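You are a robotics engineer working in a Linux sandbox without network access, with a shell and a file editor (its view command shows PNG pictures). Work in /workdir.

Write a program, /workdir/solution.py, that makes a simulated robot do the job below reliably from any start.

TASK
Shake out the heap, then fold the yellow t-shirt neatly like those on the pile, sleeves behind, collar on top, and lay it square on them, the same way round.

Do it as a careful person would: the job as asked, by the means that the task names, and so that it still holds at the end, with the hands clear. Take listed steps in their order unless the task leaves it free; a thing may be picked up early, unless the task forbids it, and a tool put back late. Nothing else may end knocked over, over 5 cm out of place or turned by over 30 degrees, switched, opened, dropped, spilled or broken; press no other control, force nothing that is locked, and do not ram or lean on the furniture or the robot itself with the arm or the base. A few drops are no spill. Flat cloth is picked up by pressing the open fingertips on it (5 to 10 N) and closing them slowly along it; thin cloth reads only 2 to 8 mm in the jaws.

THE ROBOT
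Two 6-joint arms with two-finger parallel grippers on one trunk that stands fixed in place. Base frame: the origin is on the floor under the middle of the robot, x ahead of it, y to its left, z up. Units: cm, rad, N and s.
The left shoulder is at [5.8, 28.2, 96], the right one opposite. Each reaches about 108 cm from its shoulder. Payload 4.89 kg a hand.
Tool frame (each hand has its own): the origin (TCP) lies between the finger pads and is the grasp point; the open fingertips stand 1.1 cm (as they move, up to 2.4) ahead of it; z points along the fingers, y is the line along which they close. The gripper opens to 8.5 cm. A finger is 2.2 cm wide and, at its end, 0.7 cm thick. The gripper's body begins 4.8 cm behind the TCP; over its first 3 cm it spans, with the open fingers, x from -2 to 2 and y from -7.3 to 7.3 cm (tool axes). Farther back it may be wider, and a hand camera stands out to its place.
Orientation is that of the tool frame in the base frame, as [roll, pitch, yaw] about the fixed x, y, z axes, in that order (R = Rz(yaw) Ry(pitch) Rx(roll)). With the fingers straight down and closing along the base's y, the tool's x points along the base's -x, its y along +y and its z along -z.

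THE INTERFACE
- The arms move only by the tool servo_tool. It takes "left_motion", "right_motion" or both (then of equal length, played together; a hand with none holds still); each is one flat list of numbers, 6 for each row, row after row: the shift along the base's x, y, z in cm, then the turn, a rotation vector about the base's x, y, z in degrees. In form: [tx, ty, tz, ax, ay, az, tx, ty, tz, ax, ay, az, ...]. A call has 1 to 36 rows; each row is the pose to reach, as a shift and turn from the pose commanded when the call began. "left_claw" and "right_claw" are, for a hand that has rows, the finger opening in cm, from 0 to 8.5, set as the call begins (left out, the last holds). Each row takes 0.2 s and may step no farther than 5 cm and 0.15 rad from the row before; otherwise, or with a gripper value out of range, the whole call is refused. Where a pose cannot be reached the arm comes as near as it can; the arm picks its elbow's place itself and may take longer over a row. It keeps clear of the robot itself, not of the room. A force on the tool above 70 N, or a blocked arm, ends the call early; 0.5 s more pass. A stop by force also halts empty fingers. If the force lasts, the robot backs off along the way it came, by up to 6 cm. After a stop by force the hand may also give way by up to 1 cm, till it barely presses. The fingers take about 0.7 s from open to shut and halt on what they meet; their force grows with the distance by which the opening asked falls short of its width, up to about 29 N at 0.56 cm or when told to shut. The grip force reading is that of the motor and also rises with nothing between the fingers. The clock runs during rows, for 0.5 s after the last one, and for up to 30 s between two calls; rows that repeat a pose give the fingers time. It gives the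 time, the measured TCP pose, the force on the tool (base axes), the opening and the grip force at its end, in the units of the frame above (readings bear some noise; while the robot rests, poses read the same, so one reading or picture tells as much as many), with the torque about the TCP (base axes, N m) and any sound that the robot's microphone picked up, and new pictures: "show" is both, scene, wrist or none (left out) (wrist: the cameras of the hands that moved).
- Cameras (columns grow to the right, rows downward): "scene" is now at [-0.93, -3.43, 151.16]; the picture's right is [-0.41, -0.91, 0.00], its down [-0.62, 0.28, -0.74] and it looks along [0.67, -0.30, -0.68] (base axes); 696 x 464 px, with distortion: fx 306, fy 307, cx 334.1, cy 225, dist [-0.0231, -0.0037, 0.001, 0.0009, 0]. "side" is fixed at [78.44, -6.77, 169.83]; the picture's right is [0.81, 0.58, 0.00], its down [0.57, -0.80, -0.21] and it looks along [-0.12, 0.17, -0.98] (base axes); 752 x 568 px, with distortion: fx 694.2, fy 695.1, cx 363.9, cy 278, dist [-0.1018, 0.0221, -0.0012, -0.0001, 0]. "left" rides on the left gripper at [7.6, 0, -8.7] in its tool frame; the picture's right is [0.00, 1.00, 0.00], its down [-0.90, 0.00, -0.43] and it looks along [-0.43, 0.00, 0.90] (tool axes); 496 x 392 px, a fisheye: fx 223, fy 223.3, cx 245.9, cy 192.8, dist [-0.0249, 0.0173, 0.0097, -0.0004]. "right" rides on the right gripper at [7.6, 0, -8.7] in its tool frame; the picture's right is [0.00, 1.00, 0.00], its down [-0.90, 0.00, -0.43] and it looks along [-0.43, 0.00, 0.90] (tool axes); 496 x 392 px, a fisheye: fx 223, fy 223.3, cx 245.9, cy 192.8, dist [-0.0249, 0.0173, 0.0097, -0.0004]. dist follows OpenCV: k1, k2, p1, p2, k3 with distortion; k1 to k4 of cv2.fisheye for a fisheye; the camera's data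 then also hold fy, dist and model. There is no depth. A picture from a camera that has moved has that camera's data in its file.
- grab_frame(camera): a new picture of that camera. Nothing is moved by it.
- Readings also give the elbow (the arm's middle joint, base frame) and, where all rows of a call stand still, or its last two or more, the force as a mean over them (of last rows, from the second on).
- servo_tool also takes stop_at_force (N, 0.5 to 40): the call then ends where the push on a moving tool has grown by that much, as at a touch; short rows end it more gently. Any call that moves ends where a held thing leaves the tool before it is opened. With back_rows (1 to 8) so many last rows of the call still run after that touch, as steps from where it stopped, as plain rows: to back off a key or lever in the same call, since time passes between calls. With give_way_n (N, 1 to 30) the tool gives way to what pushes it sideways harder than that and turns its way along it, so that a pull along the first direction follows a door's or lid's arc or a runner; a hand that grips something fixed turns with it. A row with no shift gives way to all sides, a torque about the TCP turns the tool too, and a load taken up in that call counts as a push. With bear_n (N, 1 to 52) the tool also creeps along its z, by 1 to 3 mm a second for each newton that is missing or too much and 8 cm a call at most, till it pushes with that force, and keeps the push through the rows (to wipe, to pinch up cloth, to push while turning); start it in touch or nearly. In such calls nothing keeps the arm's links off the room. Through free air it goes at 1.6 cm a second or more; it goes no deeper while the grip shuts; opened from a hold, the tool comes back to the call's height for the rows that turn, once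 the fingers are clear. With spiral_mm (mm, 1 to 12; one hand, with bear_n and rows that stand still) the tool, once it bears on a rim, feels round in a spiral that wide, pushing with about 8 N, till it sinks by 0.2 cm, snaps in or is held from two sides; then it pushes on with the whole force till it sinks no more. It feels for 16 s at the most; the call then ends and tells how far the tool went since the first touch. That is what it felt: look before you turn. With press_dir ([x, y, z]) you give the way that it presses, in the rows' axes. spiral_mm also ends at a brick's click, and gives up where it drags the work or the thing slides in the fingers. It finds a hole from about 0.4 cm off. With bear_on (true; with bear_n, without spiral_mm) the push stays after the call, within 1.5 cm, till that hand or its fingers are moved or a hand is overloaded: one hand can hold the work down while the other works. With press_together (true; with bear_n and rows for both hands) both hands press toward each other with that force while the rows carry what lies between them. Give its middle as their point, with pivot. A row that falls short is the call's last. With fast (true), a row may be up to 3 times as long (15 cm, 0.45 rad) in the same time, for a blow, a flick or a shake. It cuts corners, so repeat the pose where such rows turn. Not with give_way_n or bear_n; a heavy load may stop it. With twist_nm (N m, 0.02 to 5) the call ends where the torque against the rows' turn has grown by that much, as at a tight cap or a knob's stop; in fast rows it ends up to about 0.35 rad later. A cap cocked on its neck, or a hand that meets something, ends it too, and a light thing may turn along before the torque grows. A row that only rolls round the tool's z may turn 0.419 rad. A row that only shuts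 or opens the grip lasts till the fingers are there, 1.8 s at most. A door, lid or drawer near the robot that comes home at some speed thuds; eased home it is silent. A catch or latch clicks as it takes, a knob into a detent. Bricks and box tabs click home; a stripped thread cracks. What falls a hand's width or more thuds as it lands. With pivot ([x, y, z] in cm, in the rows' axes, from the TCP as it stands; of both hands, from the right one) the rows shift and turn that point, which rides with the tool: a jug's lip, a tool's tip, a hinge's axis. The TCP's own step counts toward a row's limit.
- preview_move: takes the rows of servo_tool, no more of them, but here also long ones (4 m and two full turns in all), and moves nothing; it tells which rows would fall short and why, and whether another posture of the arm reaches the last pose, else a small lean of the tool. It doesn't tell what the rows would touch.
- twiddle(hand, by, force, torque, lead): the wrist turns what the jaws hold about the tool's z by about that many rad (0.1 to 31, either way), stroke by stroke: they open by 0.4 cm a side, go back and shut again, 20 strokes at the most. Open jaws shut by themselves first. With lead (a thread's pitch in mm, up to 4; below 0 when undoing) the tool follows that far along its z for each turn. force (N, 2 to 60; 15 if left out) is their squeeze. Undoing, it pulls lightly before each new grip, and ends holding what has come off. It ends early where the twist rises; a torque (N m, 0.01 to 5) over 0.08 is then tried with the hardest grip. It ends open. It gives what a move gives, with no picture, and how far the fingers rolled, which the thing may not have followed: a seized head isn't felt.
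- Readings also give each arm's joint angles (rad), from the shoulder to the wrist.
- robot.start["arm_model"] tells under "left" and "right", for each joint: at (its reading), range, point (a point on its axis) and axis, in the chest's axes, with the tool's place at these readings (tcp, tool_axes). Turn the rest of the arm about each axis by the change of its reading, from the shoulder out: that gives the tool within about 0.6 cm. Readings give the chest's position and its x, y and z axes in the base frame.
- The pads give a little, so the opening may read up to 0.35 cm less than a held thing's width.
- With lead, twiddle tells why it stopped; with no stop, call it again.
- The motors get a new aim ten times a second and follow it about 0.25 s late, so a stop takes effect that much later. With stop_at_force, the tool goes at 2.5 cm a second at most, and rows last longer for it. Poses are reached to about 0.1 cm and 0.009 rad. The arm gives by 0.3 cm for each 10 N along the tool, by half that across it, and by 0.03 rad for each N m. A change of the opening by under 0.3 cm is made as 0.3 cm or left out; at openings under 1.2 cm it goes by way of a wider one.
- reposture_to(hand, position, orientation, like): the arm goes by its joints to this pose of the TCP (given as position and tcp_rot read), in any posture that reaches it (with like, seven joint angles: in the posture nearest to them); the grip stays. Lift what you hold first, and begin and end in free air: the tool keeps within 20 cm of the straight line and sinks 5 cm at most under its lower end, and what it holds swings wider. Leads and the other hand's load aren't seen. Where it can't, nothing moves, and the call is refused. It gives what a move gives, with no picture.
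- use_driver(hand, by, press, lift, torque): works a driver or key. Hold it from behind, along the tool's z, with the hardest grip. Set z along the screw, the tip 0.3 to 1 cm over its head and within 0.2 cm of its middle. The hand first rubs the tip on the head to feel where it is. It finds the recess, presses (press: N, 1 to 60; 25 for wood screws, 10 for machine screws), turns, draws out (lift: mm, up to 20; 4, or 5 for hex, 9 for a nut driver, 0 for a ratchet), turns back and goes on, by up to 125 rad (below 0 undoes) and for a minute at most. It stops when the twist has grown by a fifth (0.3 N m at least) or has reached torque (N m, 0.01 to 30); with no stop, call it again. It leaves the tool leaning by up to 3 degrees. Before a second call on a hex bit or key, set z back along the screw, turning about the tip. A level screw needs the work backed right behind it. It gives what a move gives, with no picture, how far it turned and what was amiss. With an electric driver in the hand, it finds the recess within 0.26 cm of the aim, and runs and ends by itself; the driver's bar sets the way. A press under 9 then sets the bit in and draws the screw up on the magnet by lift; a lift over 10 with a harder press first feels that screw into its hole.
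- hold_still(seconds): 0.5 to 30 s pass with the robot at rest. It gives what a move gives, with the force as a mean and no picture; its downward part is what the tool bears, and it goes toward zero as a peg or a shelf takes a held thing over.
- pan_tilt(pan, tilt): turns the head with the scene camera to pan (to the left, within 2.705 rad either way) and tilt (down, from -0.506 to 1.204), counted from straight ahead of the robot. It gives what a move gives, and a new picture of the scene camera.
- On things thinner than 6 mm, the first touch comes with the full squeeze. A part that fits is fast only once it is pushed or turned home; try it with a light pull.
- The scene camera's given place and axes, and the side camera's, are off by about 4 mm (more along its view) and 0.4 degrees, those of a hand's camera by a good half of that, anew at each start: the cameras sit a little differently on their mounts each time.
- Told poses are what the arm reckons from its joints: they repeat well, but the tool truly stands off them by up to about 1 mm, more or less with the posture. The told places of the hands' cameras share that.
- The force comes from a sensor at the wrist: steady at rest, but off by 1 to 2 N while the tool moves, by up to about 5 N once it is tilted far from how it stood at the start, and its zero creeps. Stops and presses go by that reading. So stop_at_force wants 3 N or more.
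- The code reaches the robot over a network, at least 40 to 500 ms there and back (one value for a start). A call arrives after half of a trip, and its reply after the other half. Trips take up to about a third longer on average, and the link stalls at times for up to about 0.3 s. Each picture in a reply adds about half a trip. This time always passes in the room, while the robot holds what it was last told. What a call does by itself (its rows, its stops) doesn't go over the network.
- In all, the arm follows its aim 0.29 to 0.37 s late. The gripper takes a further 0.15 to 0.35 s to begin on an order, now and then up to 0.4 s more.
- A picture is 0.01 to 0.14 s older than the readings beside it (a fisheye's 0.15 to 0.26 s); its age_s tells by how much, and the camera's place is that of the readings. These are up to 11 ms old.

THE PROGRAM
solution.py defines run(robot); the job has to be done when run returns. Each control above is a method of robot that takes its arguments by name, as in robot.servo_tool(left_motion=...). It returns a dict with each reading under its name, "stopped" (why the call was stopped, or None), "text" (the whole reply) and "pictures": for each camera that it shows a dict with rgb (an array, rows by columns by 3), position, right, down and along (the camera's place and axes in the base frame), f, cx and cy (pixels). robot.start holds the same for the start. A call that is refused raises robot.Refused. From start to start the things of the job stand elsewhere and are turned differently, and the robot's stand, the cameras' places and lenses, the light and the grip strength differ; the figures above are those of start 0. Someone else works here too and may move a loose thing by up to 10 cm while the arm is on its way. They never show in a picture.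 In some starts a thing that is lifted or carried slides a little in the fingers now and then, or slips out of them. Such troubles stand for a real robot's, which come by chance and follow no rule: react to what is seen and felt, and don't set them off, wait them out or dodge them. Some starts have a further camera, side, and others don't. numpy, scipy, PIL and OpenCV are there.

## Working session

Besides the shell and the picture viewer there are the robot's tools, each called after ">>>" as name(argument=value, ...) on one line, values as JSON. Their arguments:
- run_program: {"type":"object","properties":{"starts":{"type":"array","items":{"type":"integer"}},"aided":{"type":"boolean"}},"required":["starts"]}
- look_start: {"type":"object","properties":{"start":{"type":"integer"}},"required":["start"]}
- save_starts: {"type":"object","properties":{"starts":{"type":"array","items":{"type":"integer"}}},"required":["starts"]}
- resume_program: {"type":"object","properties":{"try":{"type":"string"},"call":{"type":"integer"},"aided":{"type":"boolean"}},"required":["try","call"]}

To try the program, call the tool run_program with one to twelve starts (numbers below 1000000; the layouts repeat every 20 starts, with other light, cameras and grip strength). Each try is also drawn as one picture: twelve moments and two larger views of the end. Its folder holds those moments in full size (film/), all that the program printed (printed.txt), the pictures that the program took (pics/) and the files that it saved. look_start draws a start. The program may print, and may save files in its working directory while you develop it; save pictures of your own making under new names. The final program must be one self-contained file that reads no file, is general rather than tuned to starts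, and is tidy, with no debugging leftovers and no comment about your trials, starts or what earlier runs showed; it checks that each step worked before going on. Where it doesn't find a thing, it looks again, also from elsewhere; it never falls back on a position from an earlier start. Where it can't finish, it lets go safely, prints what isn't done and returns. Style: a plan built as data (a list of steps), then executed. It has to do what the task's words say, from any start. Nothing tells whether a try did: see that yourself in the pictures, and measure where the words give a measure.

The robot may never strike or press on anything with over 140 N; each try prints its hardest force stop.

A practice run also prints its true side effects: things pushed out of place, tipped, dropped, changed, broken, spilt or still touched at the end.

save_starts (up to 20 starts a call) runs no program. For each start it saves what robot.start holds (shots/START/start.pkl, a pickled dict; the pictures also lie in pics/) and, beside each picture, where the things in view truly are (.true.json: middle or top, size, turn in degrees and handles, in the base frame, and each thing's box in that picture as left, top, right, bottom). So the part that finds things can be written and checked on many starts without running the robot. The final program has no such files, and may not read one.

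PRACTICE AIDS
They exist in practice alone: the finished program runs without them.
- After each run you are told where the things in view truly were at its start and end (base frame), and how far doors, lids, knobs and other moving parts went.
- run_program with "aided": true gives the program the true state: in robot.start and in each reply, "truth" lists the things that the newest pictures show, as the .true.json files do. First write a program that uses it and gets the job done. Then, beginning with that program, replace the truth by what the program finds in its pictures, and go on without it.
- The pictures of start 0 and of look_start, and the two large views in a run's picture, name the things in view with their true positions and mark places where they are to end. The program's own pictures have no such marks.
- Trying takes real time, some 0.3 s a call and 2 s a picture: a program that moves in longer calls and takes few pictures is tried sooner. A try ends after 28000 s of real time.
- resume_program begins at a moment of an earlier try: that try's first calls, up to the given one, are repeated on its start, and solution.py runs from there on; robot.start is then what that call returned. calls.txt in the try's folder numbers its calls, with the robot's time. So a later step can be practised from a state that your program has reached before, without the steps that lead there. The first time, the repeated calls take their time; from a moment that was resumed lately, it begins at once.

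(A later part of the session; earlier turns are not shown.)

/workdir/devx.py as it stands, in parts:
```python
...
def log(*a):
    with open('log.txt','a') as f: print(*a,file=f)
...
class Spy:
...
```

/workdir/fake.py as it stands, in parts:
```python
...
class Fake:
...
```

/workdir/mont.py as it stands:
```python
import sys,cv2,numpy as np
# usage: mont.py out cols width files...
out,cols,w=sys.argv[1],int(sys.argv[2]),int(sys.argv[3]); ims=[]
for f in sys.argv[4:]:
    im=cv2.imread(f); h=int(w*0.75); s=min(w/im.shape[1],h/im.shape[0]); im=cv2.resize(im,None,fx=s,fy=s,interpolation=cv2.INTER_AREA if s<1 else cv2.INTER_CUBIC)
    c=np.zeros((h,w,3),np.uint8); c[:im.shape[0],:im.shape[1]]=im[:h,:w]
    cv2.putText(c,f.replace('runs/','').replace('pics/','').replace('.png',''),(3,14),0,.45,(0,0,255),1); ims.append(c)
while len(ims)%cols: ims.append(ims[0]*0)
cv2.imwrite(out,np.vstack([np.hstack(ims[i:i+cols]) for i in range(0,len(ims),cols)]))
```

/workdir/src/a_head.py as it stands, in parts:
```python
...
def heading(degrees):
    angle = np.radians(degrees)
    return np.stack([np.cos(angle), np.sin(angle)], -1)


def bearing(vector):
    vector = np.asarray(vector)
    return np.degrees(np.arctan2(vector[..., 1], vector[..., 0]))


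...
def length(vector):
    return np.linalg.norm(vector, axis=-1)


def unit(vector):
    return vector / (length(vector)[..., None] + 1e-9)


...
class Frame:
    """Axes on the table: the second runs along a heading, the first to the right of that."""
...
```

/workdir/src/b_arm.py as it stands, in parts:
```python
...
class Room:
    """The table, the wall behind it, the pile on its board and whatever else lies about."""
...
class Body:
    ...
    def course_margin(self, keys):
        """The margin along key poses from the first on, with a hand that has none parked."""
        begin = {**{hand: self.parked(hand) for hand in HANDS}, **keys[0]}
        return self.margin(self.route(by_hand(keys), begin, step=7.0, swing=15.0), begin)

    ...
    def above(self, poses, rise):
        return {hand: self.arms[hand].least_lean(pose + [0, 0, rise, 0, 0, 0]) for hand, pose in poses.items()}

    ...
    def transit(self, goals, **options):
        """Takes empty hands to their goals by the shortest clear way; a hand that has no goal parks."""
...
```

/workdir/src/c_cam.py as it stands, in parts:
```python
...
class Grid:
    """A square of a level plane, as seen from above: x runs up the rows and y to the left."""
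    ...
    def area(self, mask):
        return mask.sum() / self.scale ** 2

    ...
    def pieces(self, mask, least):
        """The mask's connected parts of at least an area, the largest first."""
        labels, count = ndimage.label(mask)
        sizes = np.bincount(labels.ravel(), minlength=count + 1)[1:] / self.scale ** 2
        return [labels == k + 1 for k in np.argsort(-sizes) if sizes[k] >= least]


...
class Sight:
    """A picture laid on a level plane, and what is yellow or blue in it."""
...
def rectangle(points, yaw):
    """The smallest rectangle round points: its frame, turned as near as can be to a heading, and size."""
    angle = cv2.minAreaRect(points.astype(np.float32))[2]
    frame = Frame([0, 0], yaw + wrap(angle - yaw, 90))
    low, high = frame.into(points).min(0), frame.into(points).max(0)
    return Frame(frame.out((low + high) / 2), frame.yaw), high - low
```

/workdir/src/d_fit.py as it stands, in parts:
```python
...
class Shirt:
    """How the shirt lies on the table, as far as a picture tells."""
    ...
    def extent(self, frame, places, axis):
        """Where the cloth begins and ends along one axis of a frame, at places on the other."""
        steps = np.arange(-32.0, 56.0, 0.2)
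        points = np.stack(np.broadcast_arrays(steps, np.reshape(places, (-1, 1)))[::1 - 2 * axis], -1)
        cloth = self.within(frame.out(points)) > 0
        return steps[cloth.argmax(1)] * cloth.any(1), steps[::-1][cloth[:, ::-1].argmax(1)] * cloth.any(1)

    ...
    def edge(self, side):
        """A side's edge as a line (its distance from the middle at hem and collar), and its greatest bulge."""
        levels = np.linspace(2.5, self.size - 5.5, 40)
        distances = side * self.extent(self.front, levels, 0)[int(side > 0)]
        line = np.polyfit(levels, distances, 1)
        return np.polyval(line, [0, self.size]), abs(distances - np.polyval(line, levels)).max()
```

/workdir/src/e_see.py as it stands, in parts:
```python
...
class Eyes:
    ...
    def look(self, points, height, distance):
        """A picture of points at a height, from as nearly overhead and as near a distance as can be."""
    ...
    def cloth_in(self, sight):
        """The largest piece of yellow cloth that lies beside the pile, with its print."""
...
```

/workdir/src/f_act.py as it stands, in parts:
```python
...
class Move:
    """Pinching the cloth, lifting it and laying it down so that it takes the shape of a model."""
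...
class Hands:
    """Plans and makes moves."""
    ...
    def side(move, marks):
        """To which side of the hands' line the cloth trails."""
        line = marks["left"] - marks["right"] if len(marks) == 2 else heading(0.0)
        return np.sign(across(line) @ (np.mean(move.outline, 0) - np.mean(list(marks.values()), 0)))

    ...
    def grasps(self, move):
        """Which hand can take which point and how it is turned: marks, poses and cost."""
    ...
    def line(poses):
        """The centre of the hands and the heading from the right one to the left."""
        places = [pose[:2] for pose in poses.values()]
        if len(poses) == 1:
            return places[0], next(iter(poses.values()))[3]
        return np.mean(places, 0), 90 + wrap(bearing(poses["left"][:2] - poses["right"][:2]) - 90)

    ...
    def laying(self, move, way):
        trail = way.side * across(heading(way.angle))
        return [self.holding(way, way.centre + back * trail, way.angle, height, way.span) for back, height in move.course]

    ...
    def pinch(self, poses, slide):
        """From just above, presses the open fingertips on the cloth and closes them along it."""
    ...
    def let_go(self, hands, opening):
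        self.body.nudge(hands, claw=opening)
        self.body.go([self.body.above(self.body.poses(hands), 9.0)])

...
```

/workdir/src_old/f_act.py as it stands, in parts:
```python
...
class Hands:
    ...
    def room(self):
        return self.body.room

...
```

```bash
cd /workdir; for k in 207 317 271; do echo == $k; grep -v "own \[" runs/009_start$k/log.txt | grep -A11 -m1 -E "STEP D" | cut -c1-330; done; echo == 284;  grep -v "own \[" runs/009_start284/log.txt | grep -A21 -m1 -E "STEP D" | cut -c1-330; python3 mont.py tmp/a.png 4 420 runs/009_start207/{09,10}_look.png runs/009_start271/{08,09}_look.png runs/009_start284/{04,05,06}_look.png runs/009_start292/09_look.png
```

```text
== 207
STEP D pts [[52.6, 64.6], [62.1, 24.7]] marks [[-10.0, 3.2], [-9.0, 44.2]] pinch {'left': [53.0, 65.0, 76.0, -75.0, 0.0, -0.0], 'right': [62.0, 25.0, 76.0, 105.0, -0.0, 0.0]} centre [65. 44.] angle 105 side 1.0 span 41.0
#98 servo 18 {'left_claw': 3.0, 'show': 'wrist'} c0.9 w2806 t304.9  |l [52.6, 64.6, 85.5] (-75, 0, 0) F[0.2, 0.4, 0.2] w3.0 |r [62.0, 24.7, 85.5] (104, 0, 0) F[-1.1, -0.2, 0.6] w2.95
#99 servo 3 {} c0.0 w2811 t306.5  |l [52.6, 64.6, 76.6] (-74, 0, 0) F[-0.8, -0.9, 5.6] w3.05 |r [62.2, 24.7, 76.6] (104, 0, 0) F[-1.9, -2.3, 5.7] w2.95
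#100 servo 2 {'bear_n': 7.4} c0.0 w2820 t307.6  |l [52.6, 64.6, 76.6] (-74, 0, 0) F[-1.1, -0.6, 8.0] w3.05 |r [62.2, 24.7, 76.6] (104, 0, 0) F[-2.2, -1.6, 6.5] w3.0
#101 servo 6 {'bear_n': 7.4, 'left_claw': 0.0} c0.0 w2889 t314.3  |l [52.8, 64.6, 76.7] (-75, 0, 0) F[-2.2, -0.1, 6.4] w0.4 |r [62.4, 24.8, 76.6] (104, 0, 0) F[-2.7, -1.1, 9.1] w0.4
#102 servo 15 {} c0.0 w2925 t318.0  |l [42.9, 59.0, 118.1] (-74, 0, 0) F[0.3, -0.3, 0.0] w0.2 |r [53.5, 19.4, 118.0] (106, 5, 2) F[-1.0, -0.5, 1.1] w0.35
#103 servo 7 {'stop_at_force': 3.5} c0.0 w2953 t320.7 stopped in row 7 (left hand): the force on the tool changed by as much |l [42.2, 61.6, 118.1] (-73, 0, 0) F[1.0, -3.2, 0.0] w0.2 |r [54.2, 16.8, 118.0] (106, 5, 2) F[-2.5, 2.0, 0.1] w0.35 stopped in row 7 (left hand): the force on the tool changed by as much as was asked; the
#104 servo 6 {} c0.0 w2972 t322.7  |l [31.1, 58.1, 111.3] (-73, 0, 0) F[0.6, -1.1, 0.1] w0.2 |r [42.8, 14.3, 111.3] (106, 0, 0) F[-1.2, 1.4, 0.9] w0.35
#105 servo 21 {} c0.0 w3006 t327.7  |l [59.1, 65.5, 77.5] (-73, 0, 0) F[0.3, -0.9, -0.1] w0.2 |r [70.9, 21.8, 77.4] (106, 1, 5) F[-2.1, 0.6, 1.0] w0.35
#106 servo 1 {'left_claw': 3.0} c0.0 w3012 t329.2  |l [59.1, 65.6, 77.4] (-73, 0, 0) F[-0.6, -0.3, 0.0] w3.05 |r [70.9, 21.8, 77.4] (106, 1, 5) F[-1.6, -0.7, 0.9] w2.95
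#107 servo 2 {} c0.0 w3017 t330.4  |l [59.1, 65.6, 86.4] (-73, 0, 0) F[0.1, 0.0, 0.0] w3.0 |r [70.9, 21.8, 86.3] (106, 1, 5) F[-1.5, -0.6, 0.0] w2.95
#108 servo 18 {'left_claw': 8.5, 'show': 'wrist'} c0.0 w3022 t334.9  |l [60.0, 41.4, 114.6] (0, 0, 0) F[0.1, -0.2, -0.7] w8.53 |r [57.7, -46.5, 108.0] (-5, 0, 0) F[-0.8, -0.2, 1.0] w8.53
== 317
STEP D pts [[81.2, 30.4], [88.1, -7.5]] marks [[-10.0, 4.0], [-9.0, 42.6]] pinch {'left': [81.0, 30.0, 76.0, -78.0, 0.0, -0.0], 'right': [88.0, -8.0, 76.0, 102.0, -0.0, 0.0]} centre [88. 10.] angle 98 side 1.0 span 38.6
#52 servo 18 {'left_claw': 3.0, 'show': 'wrist'} c0.7 w1707 t187.6  |l [81.2, 30.4, 85.5] (-78, 0, 0) F[0.2, -0.6, 0.4] w2.97 |r [88.2, -7.6, 85.4] (101, 0, 0) F[-0.1, -0.1, 0.1] w3.0
#53 servo 3 {} c0.0 w1714 t189.3  |l [81.2, 30.5, 76.5] (-78, 0, 0) F[0.5, -0.2, 4.7] w3.0 |r [88.2, -7.5, 76.7] (101, 0, 0) F[-1.5, -0.5, 6.9] w3.0
#54 servo 2 {'bear_n': 7.2} c0.0 w1727 t190.5  |l [81.2, 30.5, 76.5] (-78, 0, 0) F[0.3, -0.9, 5.7] w3.0 |r [88.2, -7.5, 76.7] (101, 0, 0) F[-0.6, -0.9, 6.9] w3.0
#55 servo 6 {'bear_n': 7.2, 'left_claw': 0.0} c0.0 w1812 t197.4  |l [81.4, 30.6, 76.6] (-78, 0, 0) F[-1.5, -1.7, 7.3] w0.23 |r [88.4, -7.4, 76.8] (101, 0, 0) F[-2.6, -0.5, 6.9] w0.49
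#56 servo 16 {} c0.0 w1861 t201.7  |l [67.8, 27.4, 118.0] (-81, 0, 0) F[-0.1, -0.7, 0.1] w0.23 |r [72.8, -10.9, 118.0] (99, 0, 0) F[-0.6, -0.3, -0.2] w0.49
#57 servo 7 {'stop_at_force': 3.5} c0.0 w1883 t203.9  |l [67.5, 30.1, 118.0] (-81, 0, 0) F[0.5, -1.9, 0.0] w0.23 |r [73.2, -13.7, 117.9] (99, 0, 0) F[-0.1, 0.5, 0.1] w0.49
#58 servo 6 {} c0.0 w1902 t206.0  |l [56.0, 28.1, 111.3] (-81, 0, 0) F[0.2, -0.9, 0.6] w0.23 |r [61.6, -14.6, 111.3] (99, 0, 0) F[0.3, 0.3, 0.0] w0.49
#59 servo 21 {} c0.0 w1958 t211.4  |l [84.6, 31.8, 77.3] (-80, 0, 0) F[-0.3, -1.2, 1.1] w0.23 |r [90.3, -10.9, 77.4] (98, 0, 0) F[-0.6, -0.3, 0.7] w0.49
#60 servo 1 {'left_claw': 3.0} c0.0 w1973 t212.9  |l [84.6, 31.8, 77.3] (-80, 0, 0) F[-0.3, -1.5, 1.2] w3.04 |r [90.3, -10.9, 77.4] (98, 0, 0) F[-0.3, -0.6, 0.4] w3.0
#61 servo 2 {} c0.0 w1981 t214.3  |l [84.6, 31.8, 86.4] (-80, 0, 0) F[-0.2, -1.7, 0.6] w3.04 |r [90.3, -10.8, 86.4] (98, 2, 1) F[-0.4, -0.7, 0.3] w3.0
#62 servo 16 {'left_claw': 8.5, 'show': 'wrist'} c0.0 w1987 t218.4  |l [78.0, 7.0, 104.5] (18, 0, 0) F[1.1, -0.6, 0.5] w8.51 |r [57.8, -46.5, 108.0] (-5, 0, 0) F[-0.3, 0.2, -0.5] w8.48
== 271
STEP D pts [[34.4, 48.9], [66.4, 23.0]] marks [[10.0, 2.6], [9.0, 43.8]] pinch {'left': [34.0, 49.0, 76.0, -40.0, 0.0, -0.0], 'right': [66.0, 23.0, 76.0, 140.0, -0.0, 0.0]} centre [67.  8.] angle 105 side -1.0 span 41.2
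#89 servo 21 {'left_claw': 3.0, 'show': 'wrist'} c0.8 w2505 t273.8  |l [34.4, 49.0, 85.5] (-40, 0, 0) F[0.2, 0.0, 0.8] w2.99 |r [66.3, 23.0, 85.6] (139, 0, 0) F[0.3, 0.5, 0.1] w3.03
#90 servo 3 {} c0.0 w2511 t275.4  |l [34.4, 49.0, 76.6] (-40, 0, 0) F[-0.7, 0.4, 4.5] w3.03 |r [66.4, 23.0, 76.6] (139, 0, 0) F[-1.1, -1.1, 3.4] w3.03
#91 servo 2 {'bear_n': 7.5} c0.0 w2524 t276.5  |l [34.4, 49.0, 76.6] (-40, 0, 0) F[-0.7, 0.2, 6.4] w3.03 |r [66.4, 23.0, 76.6] (139, 0, 0) F[-1.2, -1.2, 6.8] w3.09
#92 servo 6 {'bear_n': 7.5, 'left_claw': 0.0} c0.0 w2603 t283.3  |l [34.5, 49.1, 76.6] (-40, 0, 0) F[0.2, -0.5, 5.1] w0.44 |r [66.6, 23.2, 76.6] (139, 0, 0) F[-2.3, -1.5, 8.5] w0.41
#93 servo 25 {} c0.0 w2732 t290.1  |l [78.4, 32.4, 118.2] (-76, 0, 0) F[0.2, -0.9, -0.3] w0.37 |r [89.0, -7.5, 118.1] (103, 18, 23) F[-0.5, -0.1, -1.3] w0.41
#94 servo 6 {'stop_at_force': 3.5} c0.0 w2760 t292.0 stopped in row 6 (right hand): the force on the tool changed by as muc |l [77.9, 34.1, 118.2] (-76, 0, 0) F[0.6, -2.6, 0.5] w0.37 |r [89.4, -9.2, 118.1] (103, 18, 24) F[-1.1, 1.9, -1.6] w0.41 stopped in row 6 (right hand): the force on the tool changed by as much as was asked;
#95 servo 6 {} c0.0 w2779 t294.0  |l [89.2, 36.5, 111.4] (-76, 5, 0) F[0.0, -1.9, 0.1] w0.37 |r [100.6, -5.8, 111.4] (103, 44, 17) F[-1.1, 2.1, -2.9] w0.41
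#96 servo 21 {} c0.0 w2837 t299.0  |l [61.2, 28.9, 77.4] (-76, 0, 0) F[0.8, -1.8, 1.1] w0.37 |r [72.6, -13.4, 77.4] (103, 0, 0) F[-0.3, 1.9, 0.0] w0.37
#97 servo 1 {'left_claw': 3.0} c0.0 w2855 t301.5  |l [61.3, 28.9, 77.3] (-76, 0, 0) F[-0.1, -0.3, 0.9] w2.96 |r [72.7, -13.4, 77.4] (103, 0, 0) F[0.2, -0.5, -0.1] w2.96
#98 servo 2 {} c0.0 w2860 t302.7  |l [61.2, 28.9, 86.3] (-76, 0, 0) F[0.9, 0.0, 0.4] w2.96 |r [72.7, -13.4, 86.4] (103, 0, 0) F[0.0, -0.6, -0.9] w2.96
#99 servo 16 {'left_claw': 8.5, 'show': 'wrist'} c0.0 w2866 t306.7  |l [83.7, 18.0, 99.6] (22, 0, 0) F[-0.1, 0.2, 0.3] w8.53 |r [57.7, -46.6, 108.0] (-5, 0, 0) F[0.0, -0.1, -0.6] w8.47
== 284
STEP D pts [[32.9, 47.2], [65.1, 24.2]] marks [[10.0, 2.8], [9.0, 42.4]] pinch {'left': [33.0, 47.0, 76.0, -37.0, -4.0, 3.0], 'right': [65.0, 24.0, 76.0, 143.0, -0.0, 0.0]} centre [62.  4.] angle 105 side -1.0 span 39.6
#40 servo 21 {'left_claw': 3.0, 'show': 'wrist'} c0.9 w1241 t126.8  |l [33.0, 47.2, 85.5] (-36, -3, 2) F[0.7, 0.2, 0.5] w3.04 |r [65.1, 24.2, 85.6] (142, 0, 0) F[0.0, -0.5, 1.1] w2.96
#41 servo 3 {} c0.0 w1245 t128.2  |l [33.0, 47.1, 76.6] (-37, -4, 3) F[0.3, 0.2, 3.8] w3.04 |r [65.2, 24.2, 76.5] (142, 0, 0) F[-0.2, -1.0, 4.8] w2.96
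#42 servo 2 {'bear_n': 7.8} c0.0 w1255 t129.4  |l [33.0, 47.1, 76.6] (-37, -3, 3) F[0.1, 0.2, 4.9] w3.08 |r [65.2, 24.2, 76.5] (142, 0, 0) F[-0.6, -1.3, 7.5] w3.0
#43 servo 6 {'bear_n': 7.8, 'left_claw': 0.0} c0.0 w1322 t136.1  |l [33.1, 47.3, 76.7] (-37, -3, 3) F[0.8, -0.8, 6.2] w0.49 |r [65.3, 24.4, 76.6] (142, 0, 0) F[-2.6, -1.8, 10.8] w0.34
#44 servo 23 {} c0.0 w1377 t141.6  |l [74.2, 27.4, 118.1] (-76, 0, 0) F[-0.2, 0.1, -0.5] w0.19 |r [84.4, -10.8, 118.0] (103, 17, -2) F[-0.4, 0.5, -0.9] w0.34
#45 servo 7 {'stop_at_force': 3.5} c0.0 w1399 t143.9 stopped in row 7 (left hand): the force on the tool changed by as much |l [73.6, 29.6, 118.2] (-76, 0, 0) F[0.9, -2.5, -0.4] w0.19 |r [85.0, -13.0, 118.0] (103, 17, -2) F[-0.4, 2.4, -0.9] w0.34 stopped in row 7 (left hand): the force on the tool changed by as much as was asked
#46 servo 6 {} c0.0 w1418 t145.8  |l [85.0, 32.1, 111.3] (-76, 0, 0) F[0.3, -0.7, -0.2] w0.19 |r [96.1, -9.6, 111.4] (103, 23, 27) F[-1.2, 1.1, -1.4] w0.3
#47 servo 21 {} c0.0 w1463 t150.7  |l [56.9, 24.6, 77.4] (-76, 0, 0) F[0.9, -1.1, 0.4] w0.19 |r [68.1, -17.0, 77.5] (103, 0, 0) F[0.1, 1.5, 1.4] w0.3
#48 servo 1 {'left_claw': 3.0} c0.0 w1474 t152.0  |l [56.9, 24.6, 77.4] (-76, 0, 0) F[0.7, -0.1, 0.2] w3.0 |r [68.1, -17.0, 77.4] (103, 0, 0) F[0.1, -0.4, 0.8] w3.04
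#49 servo 2 {} c0.0 w1481 t153.2  |l [56.9, 24.6, 86.4] (-76, 0, 0) F[0.5, 0.0, -0.8] w3.0 |r [68.1, -17.0, 86.3] (103, 0, 0) F[-0.3, 0.1, -0.8] w3.04
#50 servo 16 {'left_claw': 8.5, 'show': 'wrist'} c0.0 w1487 t157.1  |l [83.6, 11.4, 99.6] (18, 0, 0) F[-0.2, 0.5, -0.1] w8.51 |r [57.8, -46.6, 108.1] (-5, 0, 0) F[-0.3, 0.3, 0.0] w8.51
#51 servo 4 {'left_claw': 8.5, 'show': 'wrist'} c0.1 w1491 t158.8  |l [79.2, 2.3, 108.6] (16, 2, -1) F[-0.2, -0.1, -0.5] w8.51 |r [57.8, -46.6, 108.0] (-5, 0, 0) F[-0.3, 0.0, -0.1] w8.51
LOOK 05_look area 1380 print [72.66613759  2.03551523] yaw -76.84766000198852 size 49.0 flat True [[11.8, 9.9], 0.3] [[16.9, 20.7], 3.1]
STEP E pts [[76.9, 26.4], [85.2, -13.8]] marks [[-8.7, 3.8], [-8.1, 44.8]] pinch {'left': [77.0, 26.0, 76.0, -78.0, 0.0, -0.0], 'right': [85.0, -14.0, 76.0, 102.0, -0.0, 0.0]} centre [80.  6.] angle 102 side 1.0 span 41.0
#52 servo 16 {'left_claw': 3.0, 'show': 'wrist'} c0.3 w1497 t163.2  |l [76.9, 26.4, 85.5] (-77, 0, 0) F[-0.1, 0.0, 0.2] w3.0 |r [85.1, -13.7, 85.4] (102, 0, 0) F[-0.1, 0.1, 0.4] w3.0
#53 servo 3 {} c0.0 w1504 t164.6  |l [76.9, 26.4, 76.6] (-77, 0, 0) F[-0.6, 0.4, 3.3] w3.0 |r [85.2, -13.7, 76.6] (102, 0, 0) F[-0.2, -0.4, 1.6] w3.04
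#54 servo 2 {'bear_n': 7.3} c0.0 w1514 t165.7  |l [76.9, 26.4, 76.6] (-77, 0, 0) F[-0.9, 0.6, 6.6] w3.0 |r [85.2, -13.8, 76.5] (102, 0, 0) F[-1.5, -0.5, 5.8] w3.04
#55 servo 6 {'bear_n': 7.3, 'left_claw': 0.0} c0.0 w1535 t167.7  |l [75.8, 26.2, 76.6] (-77, 0, 0) F[2.7, 0.0, 8.2] w0.27 |r [84.0, -14.1, 76.6] (102, 0, 0) F[2.3, 0.5, 6.8] w0.3
#56 servo 24 {} c0.0 w1598 t173.3  |l [75.8, 27.2, 77.1] (-77, 0, 0) F[-0.3, -0.4, 0.6] w0.27 |r [84.6, -14.9, 77.0] (102, 0, 0) F[-1.0, 0.0, 1.4] w0.3
#57 servo 1 {'left_claw': 3.0} c0.0 w1611 t174.6  |l [75.8, 27.2, 77.0] (-77, 0, 0) F[0.2, -0.1, 0.1] w2.96 |r [84.5, -14.9, 77.0] (102, 0, 0) F[-0.8, -0.2, 0.8] w3.04
#58 servo 2 {} c0.0 w1619 t175.7  |l [75.8, 27.2, 86.0] (-77, 0, 0) F[0.2, -0.4, -0.9] w2.96 |r [84.5, -14.9, 85.9] (102, 0, 0) F[-0.6, -0.3, 0.1] w3.04
```

View /workdir/tmp/a.png

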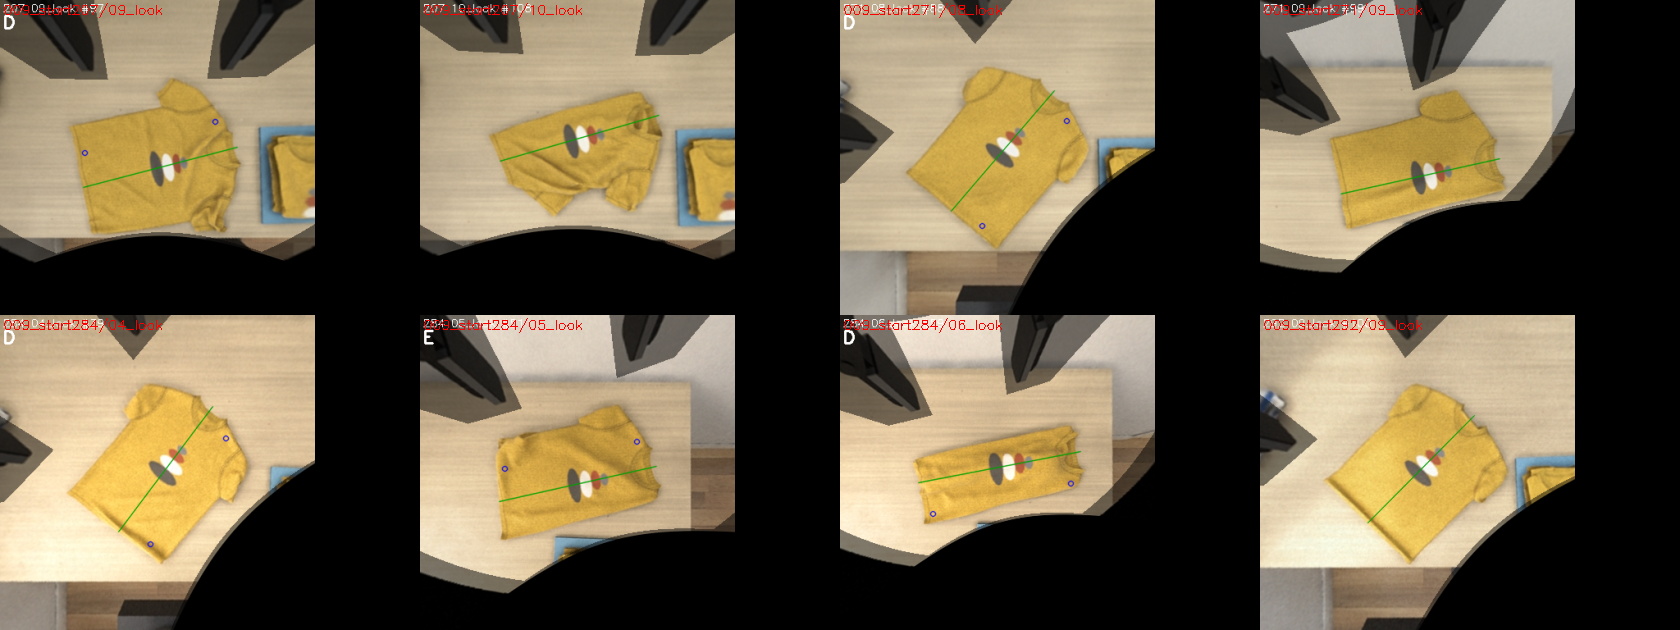

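```bash
cd /workdir; cat > tmp/wid.py <<'E'
import glob,re,sys
rows=[]
for f in sorted(glob.glob('/workdir/runs/%s_*/log.txt'%sys.argv[1])):
    k=f.split('start')[1].split('/')[0]; L=open(f).read().split('\n'); look=''
    for i,l in enumerate(L):
        if l.startswith('LOOK'): look=l.split()[1][:2]
        if l.startswith('STEP'): st=l[5]; pts=re.search(r'pts (\[\[.*?\]\])',l).group(1); marks=re.search(r'marks (\[\[.*?\]\])',l).group(1); pin=eval(re.search(r'pinch (\{.*?\})',l).group(1))
        if "'left_claw': 0.0" in l or ("bear_n" in l and ' 6 {' in l and '|l' not in l):
            seq=[x for x in L[i:i+7] if x.startswith('#')][:4]; P=eval(pts); M=eval(marks)
            out=[]
            for h,p in pin.items():
                j=min(range(len(P)),key=lambda j:(P[j][0]-p[0])**2+(P[j][1]-p[1])**2)
                out.append((M[j][1],M[j],[float(w) for x in seq for w in re.findall(r'\|%s .*? w([\d.]+)'%h[0],x)],round((p[4]**2+p[5]**2)**.5)))
            t=[float(re.search(r' t([\d.]+)',x).group(1)) for x in (L[i-1],l)]
            rows.append((st,k,look,round(t[1]-t[0],1),[o[1:] for o in sorted(out)]))
for r in sorted(rows):
    if r[0] in sys.argv[2]: print(*r)
E
python3 tmp/wid.py 009 CDEF
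```

```text
C 200 05 4.1 [([15.8, 1.7], [0.35, 0.35, 0.35, 0.35], 0), ([24.0, 35.0], [0.47, 0.39, 0.39, 0.35], 10)]
C 207 08 2.5 [([15.8, 1.7], [0.35, 0.35, 0.35, 0.35], 0), ([24.0, 35.0], [0.4, 0.35, 0.35, 0.35], 0)]
C 221 03 6.8 [([15.8, 1.7], [0.44, 0.44, 0.44, 0.44], 0), ([24.0, 35.0], [0.48, 0.44, 0.44, 0.44], 0)]
C 221 08 6.8 [([15.8, 1.7], [0.36, 0.36, 0.36, 0.36], 0), ([24.0, 35.0], [0.48, 0.44, 0.44, 0.44], 5)]
C 242 04 6.9 [([-15.8, 1.7], [0.45, 0.39, 0.39, 0.39], 0), ([-24.0, 35.0], [0.36, 0.36, 0.36, 0.36], 0)]
C 249 08 2.7 [([15.8, 1.7], [0.36, 0.32, 0.32, 0.32], 0), ([24.0, 35.0], [0.29, 0.29, 0.29, 0.29], 35)]
C 263 08 6.7 [([15.8, 1.7], [0.44, 0.4, 0.4, 0.4], 0), ([24.0, 35.0], [0.56, 0.52, 0.52, 0.52], 20)]
C 271 07 2.8 [([-15.8, 1.7], [0.37, 0.31, 0.31, 0.31], 0), ([15.8, 1.7], [0.31, 0.31, 0.31, 0.31], 0)]
C 284 03 6.8 [([-15.8, 1.7], [0.3, 0.27, 0.27, 0.27], 0), ([15.8, 1.7], [0.53, 0.46, 0.46, 0.46], 0)]
C 284 10 2.5 [([-15.8, 1.7], [0.27, 0.27, 0.27, 0.27], 5), ([15.8, 1.7], [0.23, 0.23, 0.23, 0.23], 15)]
C 292 08 6.8 [([-15.8, 1.7], [0.52, 0.43, 0.43, 0.43], 0), ([15.8, 1.7], [0.36, 0.36, 0.36, 0.36], 0)]
C 305 03 6.8 [([15.8, 1.7], [0.24, 0.24, 0.24, 0.24], 0), ([24.0, 35.0], [0.36, 0.36, 0.36, 0.36], 5)]
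C 305 04 6.8 [([15.8, 1.7], [0.43, 0.43, 0.43, 0.43], 0), ([24.0, 35.0], [0.43, 0.4, 0.4, 0.4], 0)]
C 305 05 6.8 [([15.8, 1.7], [0.4, 0.4, 0.4, 0.4], 0), ([24.0, 35.0], [0.4, 0.4, 0.4, 0.4], 0)]
C 317 03 6.9 [([15.8, 1.7], [0.43, 0.4, 0.4, 0.4], 0), ([24.0, 35.0], [0.26, 0.26, 0.26, 0.26], 0)]
C 317 04 6.9 [([15.8, 1.7], [0.49, 0.43, 0.43, 0.43], 5), ([24.0, 35.0], [0.56, 0.56, 0.56, 0.56], 15)]
C 317 07 2.7 [([15.8, 1.7], [0.33, 0.33, 0.33, 0.33], 0), ([24.0, 35.0], [0.49, 0.49, 0.49, 0.49], 0)]
D 207 09 6.7 [([-10.0, 3.2], [0.4, 0.2, 0.2, 0.2], 0), ([-9.0, 44.2], [0.4, 0.35, 0.35, 0.35], 0)]
D 221 09 2.6 [([10.0, 0.8], [0.36, 0.36, 0.36, 0.36], 0), ([9.0, 42.8], [0.28, 0.28, 0.28, 0.24], 0)]
D 242 05 2.5 [([-10.0, 2.4], [0.33, 0.33, 0.33, 0.33], 0), ([-9.0, 42.6], [0.36, 0.36, 0.33, 0.33], 0)]
D 271 08 6.8 [([10.0, 2.6], [0.44, 0.37, 0.37, 0.37], 0), ([9.0, 43.8], [0.41, 0.41, 0.41, 0.41], 0)]
D 284 04 6.7 [([10.0, 2.8], [0.49, 0.19, 0.19, 0.19], 5), ([9.0, 42.4], [0.34, 0.34, 0.34, 0.3], 0)]
D 284 06 2.5 [([10.0, 2.4], [0.42, 0.42, 0.34, 0.34], 0), ([9.0, 45.4], [0.42, 0.42, 0.42, 0.42], 0)]
D 284 08 2.5 [([-6.8, 1.8], [0.23, 0.23, 0.23, 0.23], 0), ([-7.8, 46.2], [0.42, 0.34, 0.34, 0.34], 0)]
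D 305 06 2.6 [([-9.6, 4.8], [0.2, 0.2, 0.2, 0.2], 0), ([-7.8, 43.2], [0.29, 0.29, 0.29, 0.29], 0)]
D 317 05 6.9 [([-10.0, 4.0], [0.23, 0.23, 0.23, 0.23], 0), ([-9.0, 42.6], [0.49, 0.49, 0.49, 0.49], 0)]
D 317 06 6.8 [([10.0, 4.2], [0.23, 0.23, 0.23, 0.23], 0), ([9.0, 43.4], [0.33, 0.33, 0.33, 0.33], 0)]
E 242 06 2.8 [([9.6, 3.0], [0.39, 0.39, 3.0, 3.0], 0), ([8.1, 45.0], [0.33, 0.33, 3.03, 3.03], 0)]
E 284 05 2.0 [([-8.7, 3.8], [0.27, 0.27, 2.96, 2.96], 0), ([-8.1, 44.8], [0.3, 0.3, 3.04, 3.04], 0)]
E 284 07 2.5 [([-9.0, 3.8], [0.34, 0.3, 3.04, 3.04], 0), ([-8.1, 45.6], [0.3, 0.3, 3.0, 3.0], 0)]
E 284 09 2.1 [([7.3, 4.4], [0.3, 0.3, 3.04, 3.04], 0), ([9.2, 44.2], [0.3, 0.27, 2.96, 2.96], 0)]
F 242 07 6.9 [([-8.6, 0.0], [0.45, 0.39, 0.39, 0.39], 5), ([8.6, 0.0], [0.39, 0.24, 0.24, 0.24], 0)]
```

```bash
cd /workdir; cat > devres.py <<'E'
def restore(robot,pk):
    spy=Spy(robot); d=pickle.load(open(pk,'rb')); job=Job(spy); r=dict(d['room']); r['board']=Frame(r['board']['origin'],r['board']['yaw']); r['pile_top']=r['height']+4.9
    job.room=job.body.room=Room(**r); job.hands=Hands(job.body,job.eyes); job.hands.touches=[job.room.height]
    half=d['size']/d['scale']/2; sight=Sight(Grid(d['corner']-half,half,d['scale']),d['picture'],d['height'])
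    return spy,job,Shirt(sight,job.eyes.cloth_in(sight))
N=[0]
def snap(spy,cam='scene'):
    r=spy._r.grab_frame(camera=cam); N[0]+=1; cv2.imwrite('s%02d.png'%N[0],r['pictures'][cam]['rgb'][...,::-1])
def top(job,centre,height,name,half=24,dist=24):
    pic=job.eyes.look(np.asarray(centre)+box([half*1.4,half*1.4]),height,dist); s=Sight(Grid(centre,half,8),pic,height)
    im=s.image.clip(0,255).astype(np.uint8)[...,::-1].copy(); cv2.imwrite(name+'.png',im); pickle.dump(pic,open(name+'.pkl','wb'))
    pcs=s.grid.pieces(s.yellow,100); m=min(pcs,key=lambda p:length(s.grid.points[p].mean(0)-centre)); f,sz=rectangle(s.grid.points[m],0)
    log('TOP',name,f.origin.round(1),round(f.yaw,1),sz.round(1),'fill',round(s.grid.area(ndimage.binary_fill_holes(m))/sz.prod(),2))
E
cat > solution.py <<'E'
exec(open('/workdir/devx.py').read())
exec(open('/workdir/devres.py').read())
exec(open('/workdir/exp.py').read())
E
cat > exp.py <<'E'
def run(robot):
  try:
    spy,job,shirt=restore(robot,'/workdir/runs/009_start284/06_look.pkl'); H=job.hands; b=job.body
    left, right = (shirt.edge(side)[0] for side in (-1, 1))
    hem, collar = shirt.front.out(np.column_stack([(right - left) / 2, [0, shirt.size]]))
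    strip = Frame(hem + (shirt.size / 2 - 0.9) * unit(collar - hem), bearing(collar - hem))
    low, high = (np.median(ends) for ends in shirt.extent(strip, [-1, 0, 1], 0))
    inset,opening=0.3,5.0
    spots = np.array([(low + inset, 0), (high - inset, 0)])
    course=[(32,4),(24,10),(12,12),(4,12),(0,10),(-5,5),(-8,1.5)]
    move=Move(strip.out(spots), [strip.yaw+90] * 2, spots - spots.mean(0), box([20, 24]) + [0, 11], course, 0, target=Frame(strip.out([spots.mean(0)[0],-34]), strip.yaw), opening=opening, pace=2.3)
    pts={'left':move.points[np.argmax(move.points[:,0])],'right':move.points[np.argmin(move.points[:,0])]}
    marks,choices=[g for g in H.grasps(move) if length(g[1][0][0]['left'][:2]-pts['left'])<4][0]
    log([( {h:p.round().tolist() for h,p in c[0].items()},c[1]) for c in choices])
    poses=min(choices,key=lambda c:c[1])[0]; c,a=H.line(poses)
    way=Way(poses,move.target.origin,a,H.side(move,marks),length(spots[0]-spots[1]),move.target)
    keys=H.laying(move,way); log('margin',b.course_margin([poses,*keys]),[{h:p.round().tolist() for h,p in k.items()} for k in keys])
    spy.pan_tilt(pan=0.2,tilt=0.85)
    b.transit(b.above(poses,9),claw=opening); H.pinch(poses,0.3*heading(strip.yaw)); snap(spy)
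    for ks in (keys[:2],keys[2:3],keys[3:5],keys[5:]):
        b.go(ks,step=2.3); snap(spy)
    H.let_go(HANDS,4.0); top(job,strip.out([0,-30]),job.room.height+1,'top1')
  except Exception as e: log(traceback.format_exc()); print('ERR',e)
E
cat > tmp/fk.py <<'E'
import os,sys
os.chdir('/workdir/tmp'); open('log.txt','w'); exec(open('/workdir/solution.py').read())
sys.path.insert(0,'/workdir'); from fake import Fake
snap=lambda *a:None; top=lambda *a,**k:None
run(Fake(int(sys.argv[1]))); print(open('log.txt').read())
E
python3 tmp/fk.py 4 | cut -c1-900
```

```text
[({'left': [81.0, 7.0, 76.0, 103.0, -0.0, 0.0], 'right': [63.0, 2.0, 76.0, 103.0, -2.0, 10.0]}, np.float64(0.6)), ({'left': [81.0, 7.0, 76.0, 103.0, -0.0, 0.0], 'right': [63.0, 2.0, 76.0, -77.0, -2.0, 10.0]}, np.float64(0.6)), ({'left': [81.0, 7.0, 76.0, -77.0, 0.0, -0.0], 'right': [63.0, 2.0, 76.0, 103.0, -2.0, 10.0]}, np.float64(0.6)), ({'left': [81.0, 7.0, 76.0, -77.0, 0.0, -0.0], 'right': [63.0, 2.0, 76.0, -77.0, -2.0, 10.0]}, np.float64(0.6))]
margin 0.14895693465501303 [{'left': [81.0, 9.0, 80.0, 103.0, 0.0, -0.0], 'right': [63.0, 5.0, 80.0, 103.0, 5.0, 4.0]}, {'left': [79.0, 17.0, 86.0, 103.0, 0.0, -0.0], 'right': [61.0, 12.0, 86.0, 103.0, 9.0, 8.0]}, {'left': [76.0, 29.0, 88.0, 103.0, 0.0, -0.0], 'right': [58.0, 24.0, 88.0, 103.0, 7.0, 9.0]}, {'left': [74.0, 36.0, 88.0, 103.0, 0.0, -0.0], 'right': [56.0, 32.0, 88.0, 103.0, 1.0, 18.0]}, {'left': [73.0, 40.0, 86.0, 103.0, 0.0, -0.0], 'right': [55.0, 36.0, 86.0, 103.0, 18.0, -1.0]}, {'left': [71.0, 45.0, 81.0, 103.0, 0.0, 0.0], 'right': [54.0, 41.0, 81.0, 103.0, 9.0, 16.0]}, {'left': [71.0, 48.0, 78.0, 103.0, 0.0, 0.0], 'right': [53.0, 43.0, 78.0, 103.0, 9.0, 16.0]}]
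#1 pan_t 0 {'pan': 0.2, 'tilt': 0.8} c0.6 w1 t0.0 
#2 servo 16 {'left_claw': 5.0} c0.0 w1 t4.0  |l [80.5, 7.0, 85.5] (103, 0, 0) F[0.0, 0.0, 0.0] w5.0 |r [62.7, 2.5, 85.5] (103, -2, 9) F[0.0, 0.0, 0.0] w5.0
#3 servo 3 {} c0.0 w1 t5.4  |l [80.5, 7.0, 76.5] (103, 0, 0) F[0.0, 0.0, 0.0] w5.0 |r [62.7, 2.5, 76.5] (103, -2, 9) F[0.0, 0.0, 0.0] w5.0
#4 servo 2 {'bear_n': 7.0} c0.0 w1 t6.6  |l [80.5, 7.0, 76.5] (103, 0, 0) F[0.0, 0.0, 0.0] w5.0 |r [62.7, 2.5, 76.5] (103, -2, 9) F[0.0, 0.0, 0.0] w5.0
#5 servo 6 {'bear_n': 7.0, 'left_claw': 0.0} c0.0 w1 t8.6  |l [80.6, 6.7, 76.5] (103, 0, 0) F[0.0, 0.0, 0.0] w0.4 |r [62.8, 2.2, 76.5] (103, -2, 9) F[0.0, 0.0, 0.0] w0.4
#6 servo 7 {} c0.0 w1 t10.8  |l [78.6, 16.9, 86.4] (103, 0, 0) F[0.0, 0.0, 0.0] w0.4 |r [60.7, 12.4, 86.4] (103, 8, 8) F[0.0, 0.0, 0.0] w0.4
#7 servo 6 {} c0.0 w1 t12.8  |l [75.6, 28.6, 88.4] (103, 0, 0) F[0.0, 0.0, 0.0] w0.4 |r [57.8, 24.1, 88.4] (103, 7, 9) F[0.0, 0.0, 0.0] w0.4
#8 servo 8 {} c0.0 w1 t15.2  |l [72.7, 40.2, 86.4] (103, 0, 0) F[0.0, 0.0, 0.0] w0.4 |r [54.9, 35.7, 86.4] (103, 17, 0) F[0.0, 0.0, 0.0] w0.4
#9 servo 6 {} c0.0 w1 t17.2  |l [70.7, 48.0, 77.9] (103, 0, 0) F[0.0, 0.0, 0.0] w0.4 |r [52.9, 43.5, 77.9] (103, 8, 15) F[0.0, 0.0, 0.0] w0.4
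#10 servo 1 {'left_claw': 4.0} c0.0 w1 t18.2  |l [70.7, 48.0, 77.9] (103, 0, 0) F[0.0, 0.0, 0.0] w4.0 |r [52.9, 43.5, 77.9] (103, 8, 15) F[0.0, 0.0, 0.0] w4.0
#11 servo 2 {} c0.0 w1 t19.4  |l [70.7, 48.0, 86.9] (103, 0, 0) F[0.0, 0.0, 0.0] w4.0 |r [52.9, 43.5, 86.9] (103, 10, 18) F[0.0, 0.0, 0.0] w4.0
```

>>> resume_program(try="009_start284", call=59, aided=true)

```text
start 284: the program ran to its end; ended at 208 s after 17 calls; force stops 0; side effects: none; picture: runs/010_start284/film.png
truly, at the start (base frame, cm): yellow t-shirt middle [75.6, -11.3, 77.5], its own corners (two of the hem, then the upper outer ends) [[73.0, -3.7, 74.2], [77.7, -10.1, 74.2], [67.2, -16.8, 74.1], [79.9, -2.9, 74.3]], the middle of its top edge [74.6, -21.9, 74.2], 18% lying open; folded yellow t-shirt middle [41.1, -0.7, 77.9], turned -91.0 degrees
truly, at the end (base frame, cm): yellow t-shirt middle [64.6, 37.5, 75.7], its own corners (two of the hem, then the upper outer ends) [[66.0, 39.4, 74.2], [59.0, 40.2, 74.1], [64.3, 34.0, 76.2], [63.0, 30.8, 74.2]], the middle of its top edge [68.8, 22.8, 74.3], 30% lying open
```

```bash
cd /workdir; grep -v "own \[" runs/010_start284/log.txt | tail -15 | cut -c1-250; cat > tmp/sm.py <<'E'
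import sys,glob,cv2,numpy as np
d=sys.argv[1]; x0,y0,x1,y1=eval(sys.argv[2]); ims=[cv2.resize(cv2.imread(f)[y0:y1,x0:x1],(420,int(420*(y1-y0)/(x1-x0))),interpolation=cv2.INTER_CUBIC) for f in sorted(glob.glob(d+'/s[0-9]*.png'))]
h=ims[0].shape[0] if ims else 400
for f in sorted(glob.glob(d+'/top*.png')): im=np.zeros((h,420,3),np.uint8); n=min(h,420); im[:n,:n]=cv2.resize(cv2.imread(f),(n,n),interpolation=cv2.INTER_AREA); ims.append(im)
c=min(4,len(ims))
while len(ims)%c: ims.append(ims[0]*0)
cv2.imwrite('/workdir/tmp/a.png',np.vstack([np.hstack(ims[i:i+c]) for i in range(0,len(ims),c)]))
E
python3 tmp/sm.py runs/010_start284 180,110,450,330
```

```text
[({'left': [81.0, 7.0, 76.0, 103.0, -0.0, 0.0], 'right': [63.0, 2.0, 76.0, 103.0, -2.0, 10.0]}, np.float64(0.6)), ({'left': [81.0, 7.0, 76.0, 103.0, -0.0, 0.0], 'right': [63.0, 2.0, 76.0, -77.0, -2.0, 10.0]}, np.float64(0.6)), ({'left': [81.0, 7.0, 7
margin 0.14884210467873515 [{'left': [81.0, 9.0, 80.0, 103.0, 0.0, -0.0], 'right': [63.0, 5.0, 80.0, 103.0, 5.0, 4.0]}, {'left': [79.0, 17.0, 86.0, 103.0, 0.0, -0.0], 'right': [61.0, 12.0, 86.0, 103.0, 9.0, 8.0]}, {'left': [76.0, 29.0, 88.0, 103.0, 0
#1 pan_t 0 {'pan': 0.2, 'tilt': 0.8} c0.6 w3 t181.7 
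#2 servo 17 {'left_claw': 5.0} c0.0 w8 t185.8  |l [80.6, 7.0, 85.6] (103, 0, 0) F[0.5, -0.1, 0.0] w5.02 |r [62.7, 2.5, 85.5] (103, -2, 9) F[-0.8, -0.6, 0.5] w5.02
#3 servo 3 {} c0.0 w12 t187.3  |l [80.5, 7.0, 76.4] (103, 0, 0) F[0.3, 0.1, 0.8] w5.02 |r [62.7, 2.4, 76.6] (103, -2, 9) F[-0.8, -0.1, 2.3] w5.02
#4 servo 2 {'bear_n': 7.2} c0.0 w18 t188.4  |l [80.6, 7.0, 76.2] (103, 0, 0) F[0.2, 0.8, 6.9] w5.05 |r [62.7, 2.5, 76.5] (103, -1, 9) F[-0.6, -0.2, 5.5] w5.05
#5 servo 6 {'bear_n': 7.2, 'left_claw': 0.0} c0.0 w47 t191.3  |l [80.5, 6.7, 76.6] (103, 0, 0) F[-2.8, 0.9, 6.0] w0.23 |r [62.9, 2.3, 76.8] (103, -1, 10) F[3.1, 2.6, 7.2] w0.23
#6 servo 7 {} c0.0 w69 t193.6  |l [78.5, 16.8, 86.0] (103, 0, 0) F[-1.8, -0.9, -0.3] w0.23 |r [60.6, 12.3, 85.9] (103, 8, 8) F[2.0, -0.5, -0.1] w0.23
#7 servo 6 {} c0.0 w85 t195.7  |l [75.7, 28.7, 88.5] (103, 0, 0) F[-1.7, -1.0, -0.2] w0.23 |r [57.8, 24.1, 88.4] (103, 7, 9) F[1.5, 1.1, -0.5] w0.23
#8 servo 8 {} c0.0 w108 t198.1  |l [72.6, 40.2, 86.4] (102, 0, 0) F[-1.1, -0.7, -0.1] w0.23 |r [54.8, 35.7, 86.4] (103, 17, 0) F[1.7, 0.5, -0.7] w0.23
#9 servo 6 {} c0.0 w126 t200.2  |l [70.8, 47.9, 77.9] (103, 0, 0) F[-1.3, -0.8, 0.6] w0.23 |r [52.9, 43.4, 78.0] (103, 8, 15) F[1.7, 0.4, -0.6] w0.23
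#10 servo 1 {'left_claw': 4.0} c0.0 w141 t201.8  |l [70.9, 47.9, 77.9] (103, 0, 0) F[0.4, -0.3, 0.1] w4.03 |r [52.9, 43.4, 77.9] (103, 8, 15) F[-0.4, -0.2, -0.4] w4.03
#11 servo 2 {} c0.0 w148 t202.9  |l [70.8, 47.9, 86.9] (103, 0, 0) F[0.3, 0.0, -0.2] w4.03 |r [52.8, 43.4, 86.9] (103, 10, 18) F[-0.3, 0.7, -1.4] w4.03
#12 servo 22 {'left_claw': 8.5, 'show': 'wrist'} c0.0 w158 t208.1  |l [72.6, 33.0, 113.6] (-7, 0, 0) F[0.5, 0.1, -0.4] w8.51 |r [57.7, -46.5, 108.0] (-4, 0, 0) F[-0.6, 0.0, 0.0] w8.51
TOP top1 [64.2 35.4] 11.3 [27.  22.7] fill 0.78
```

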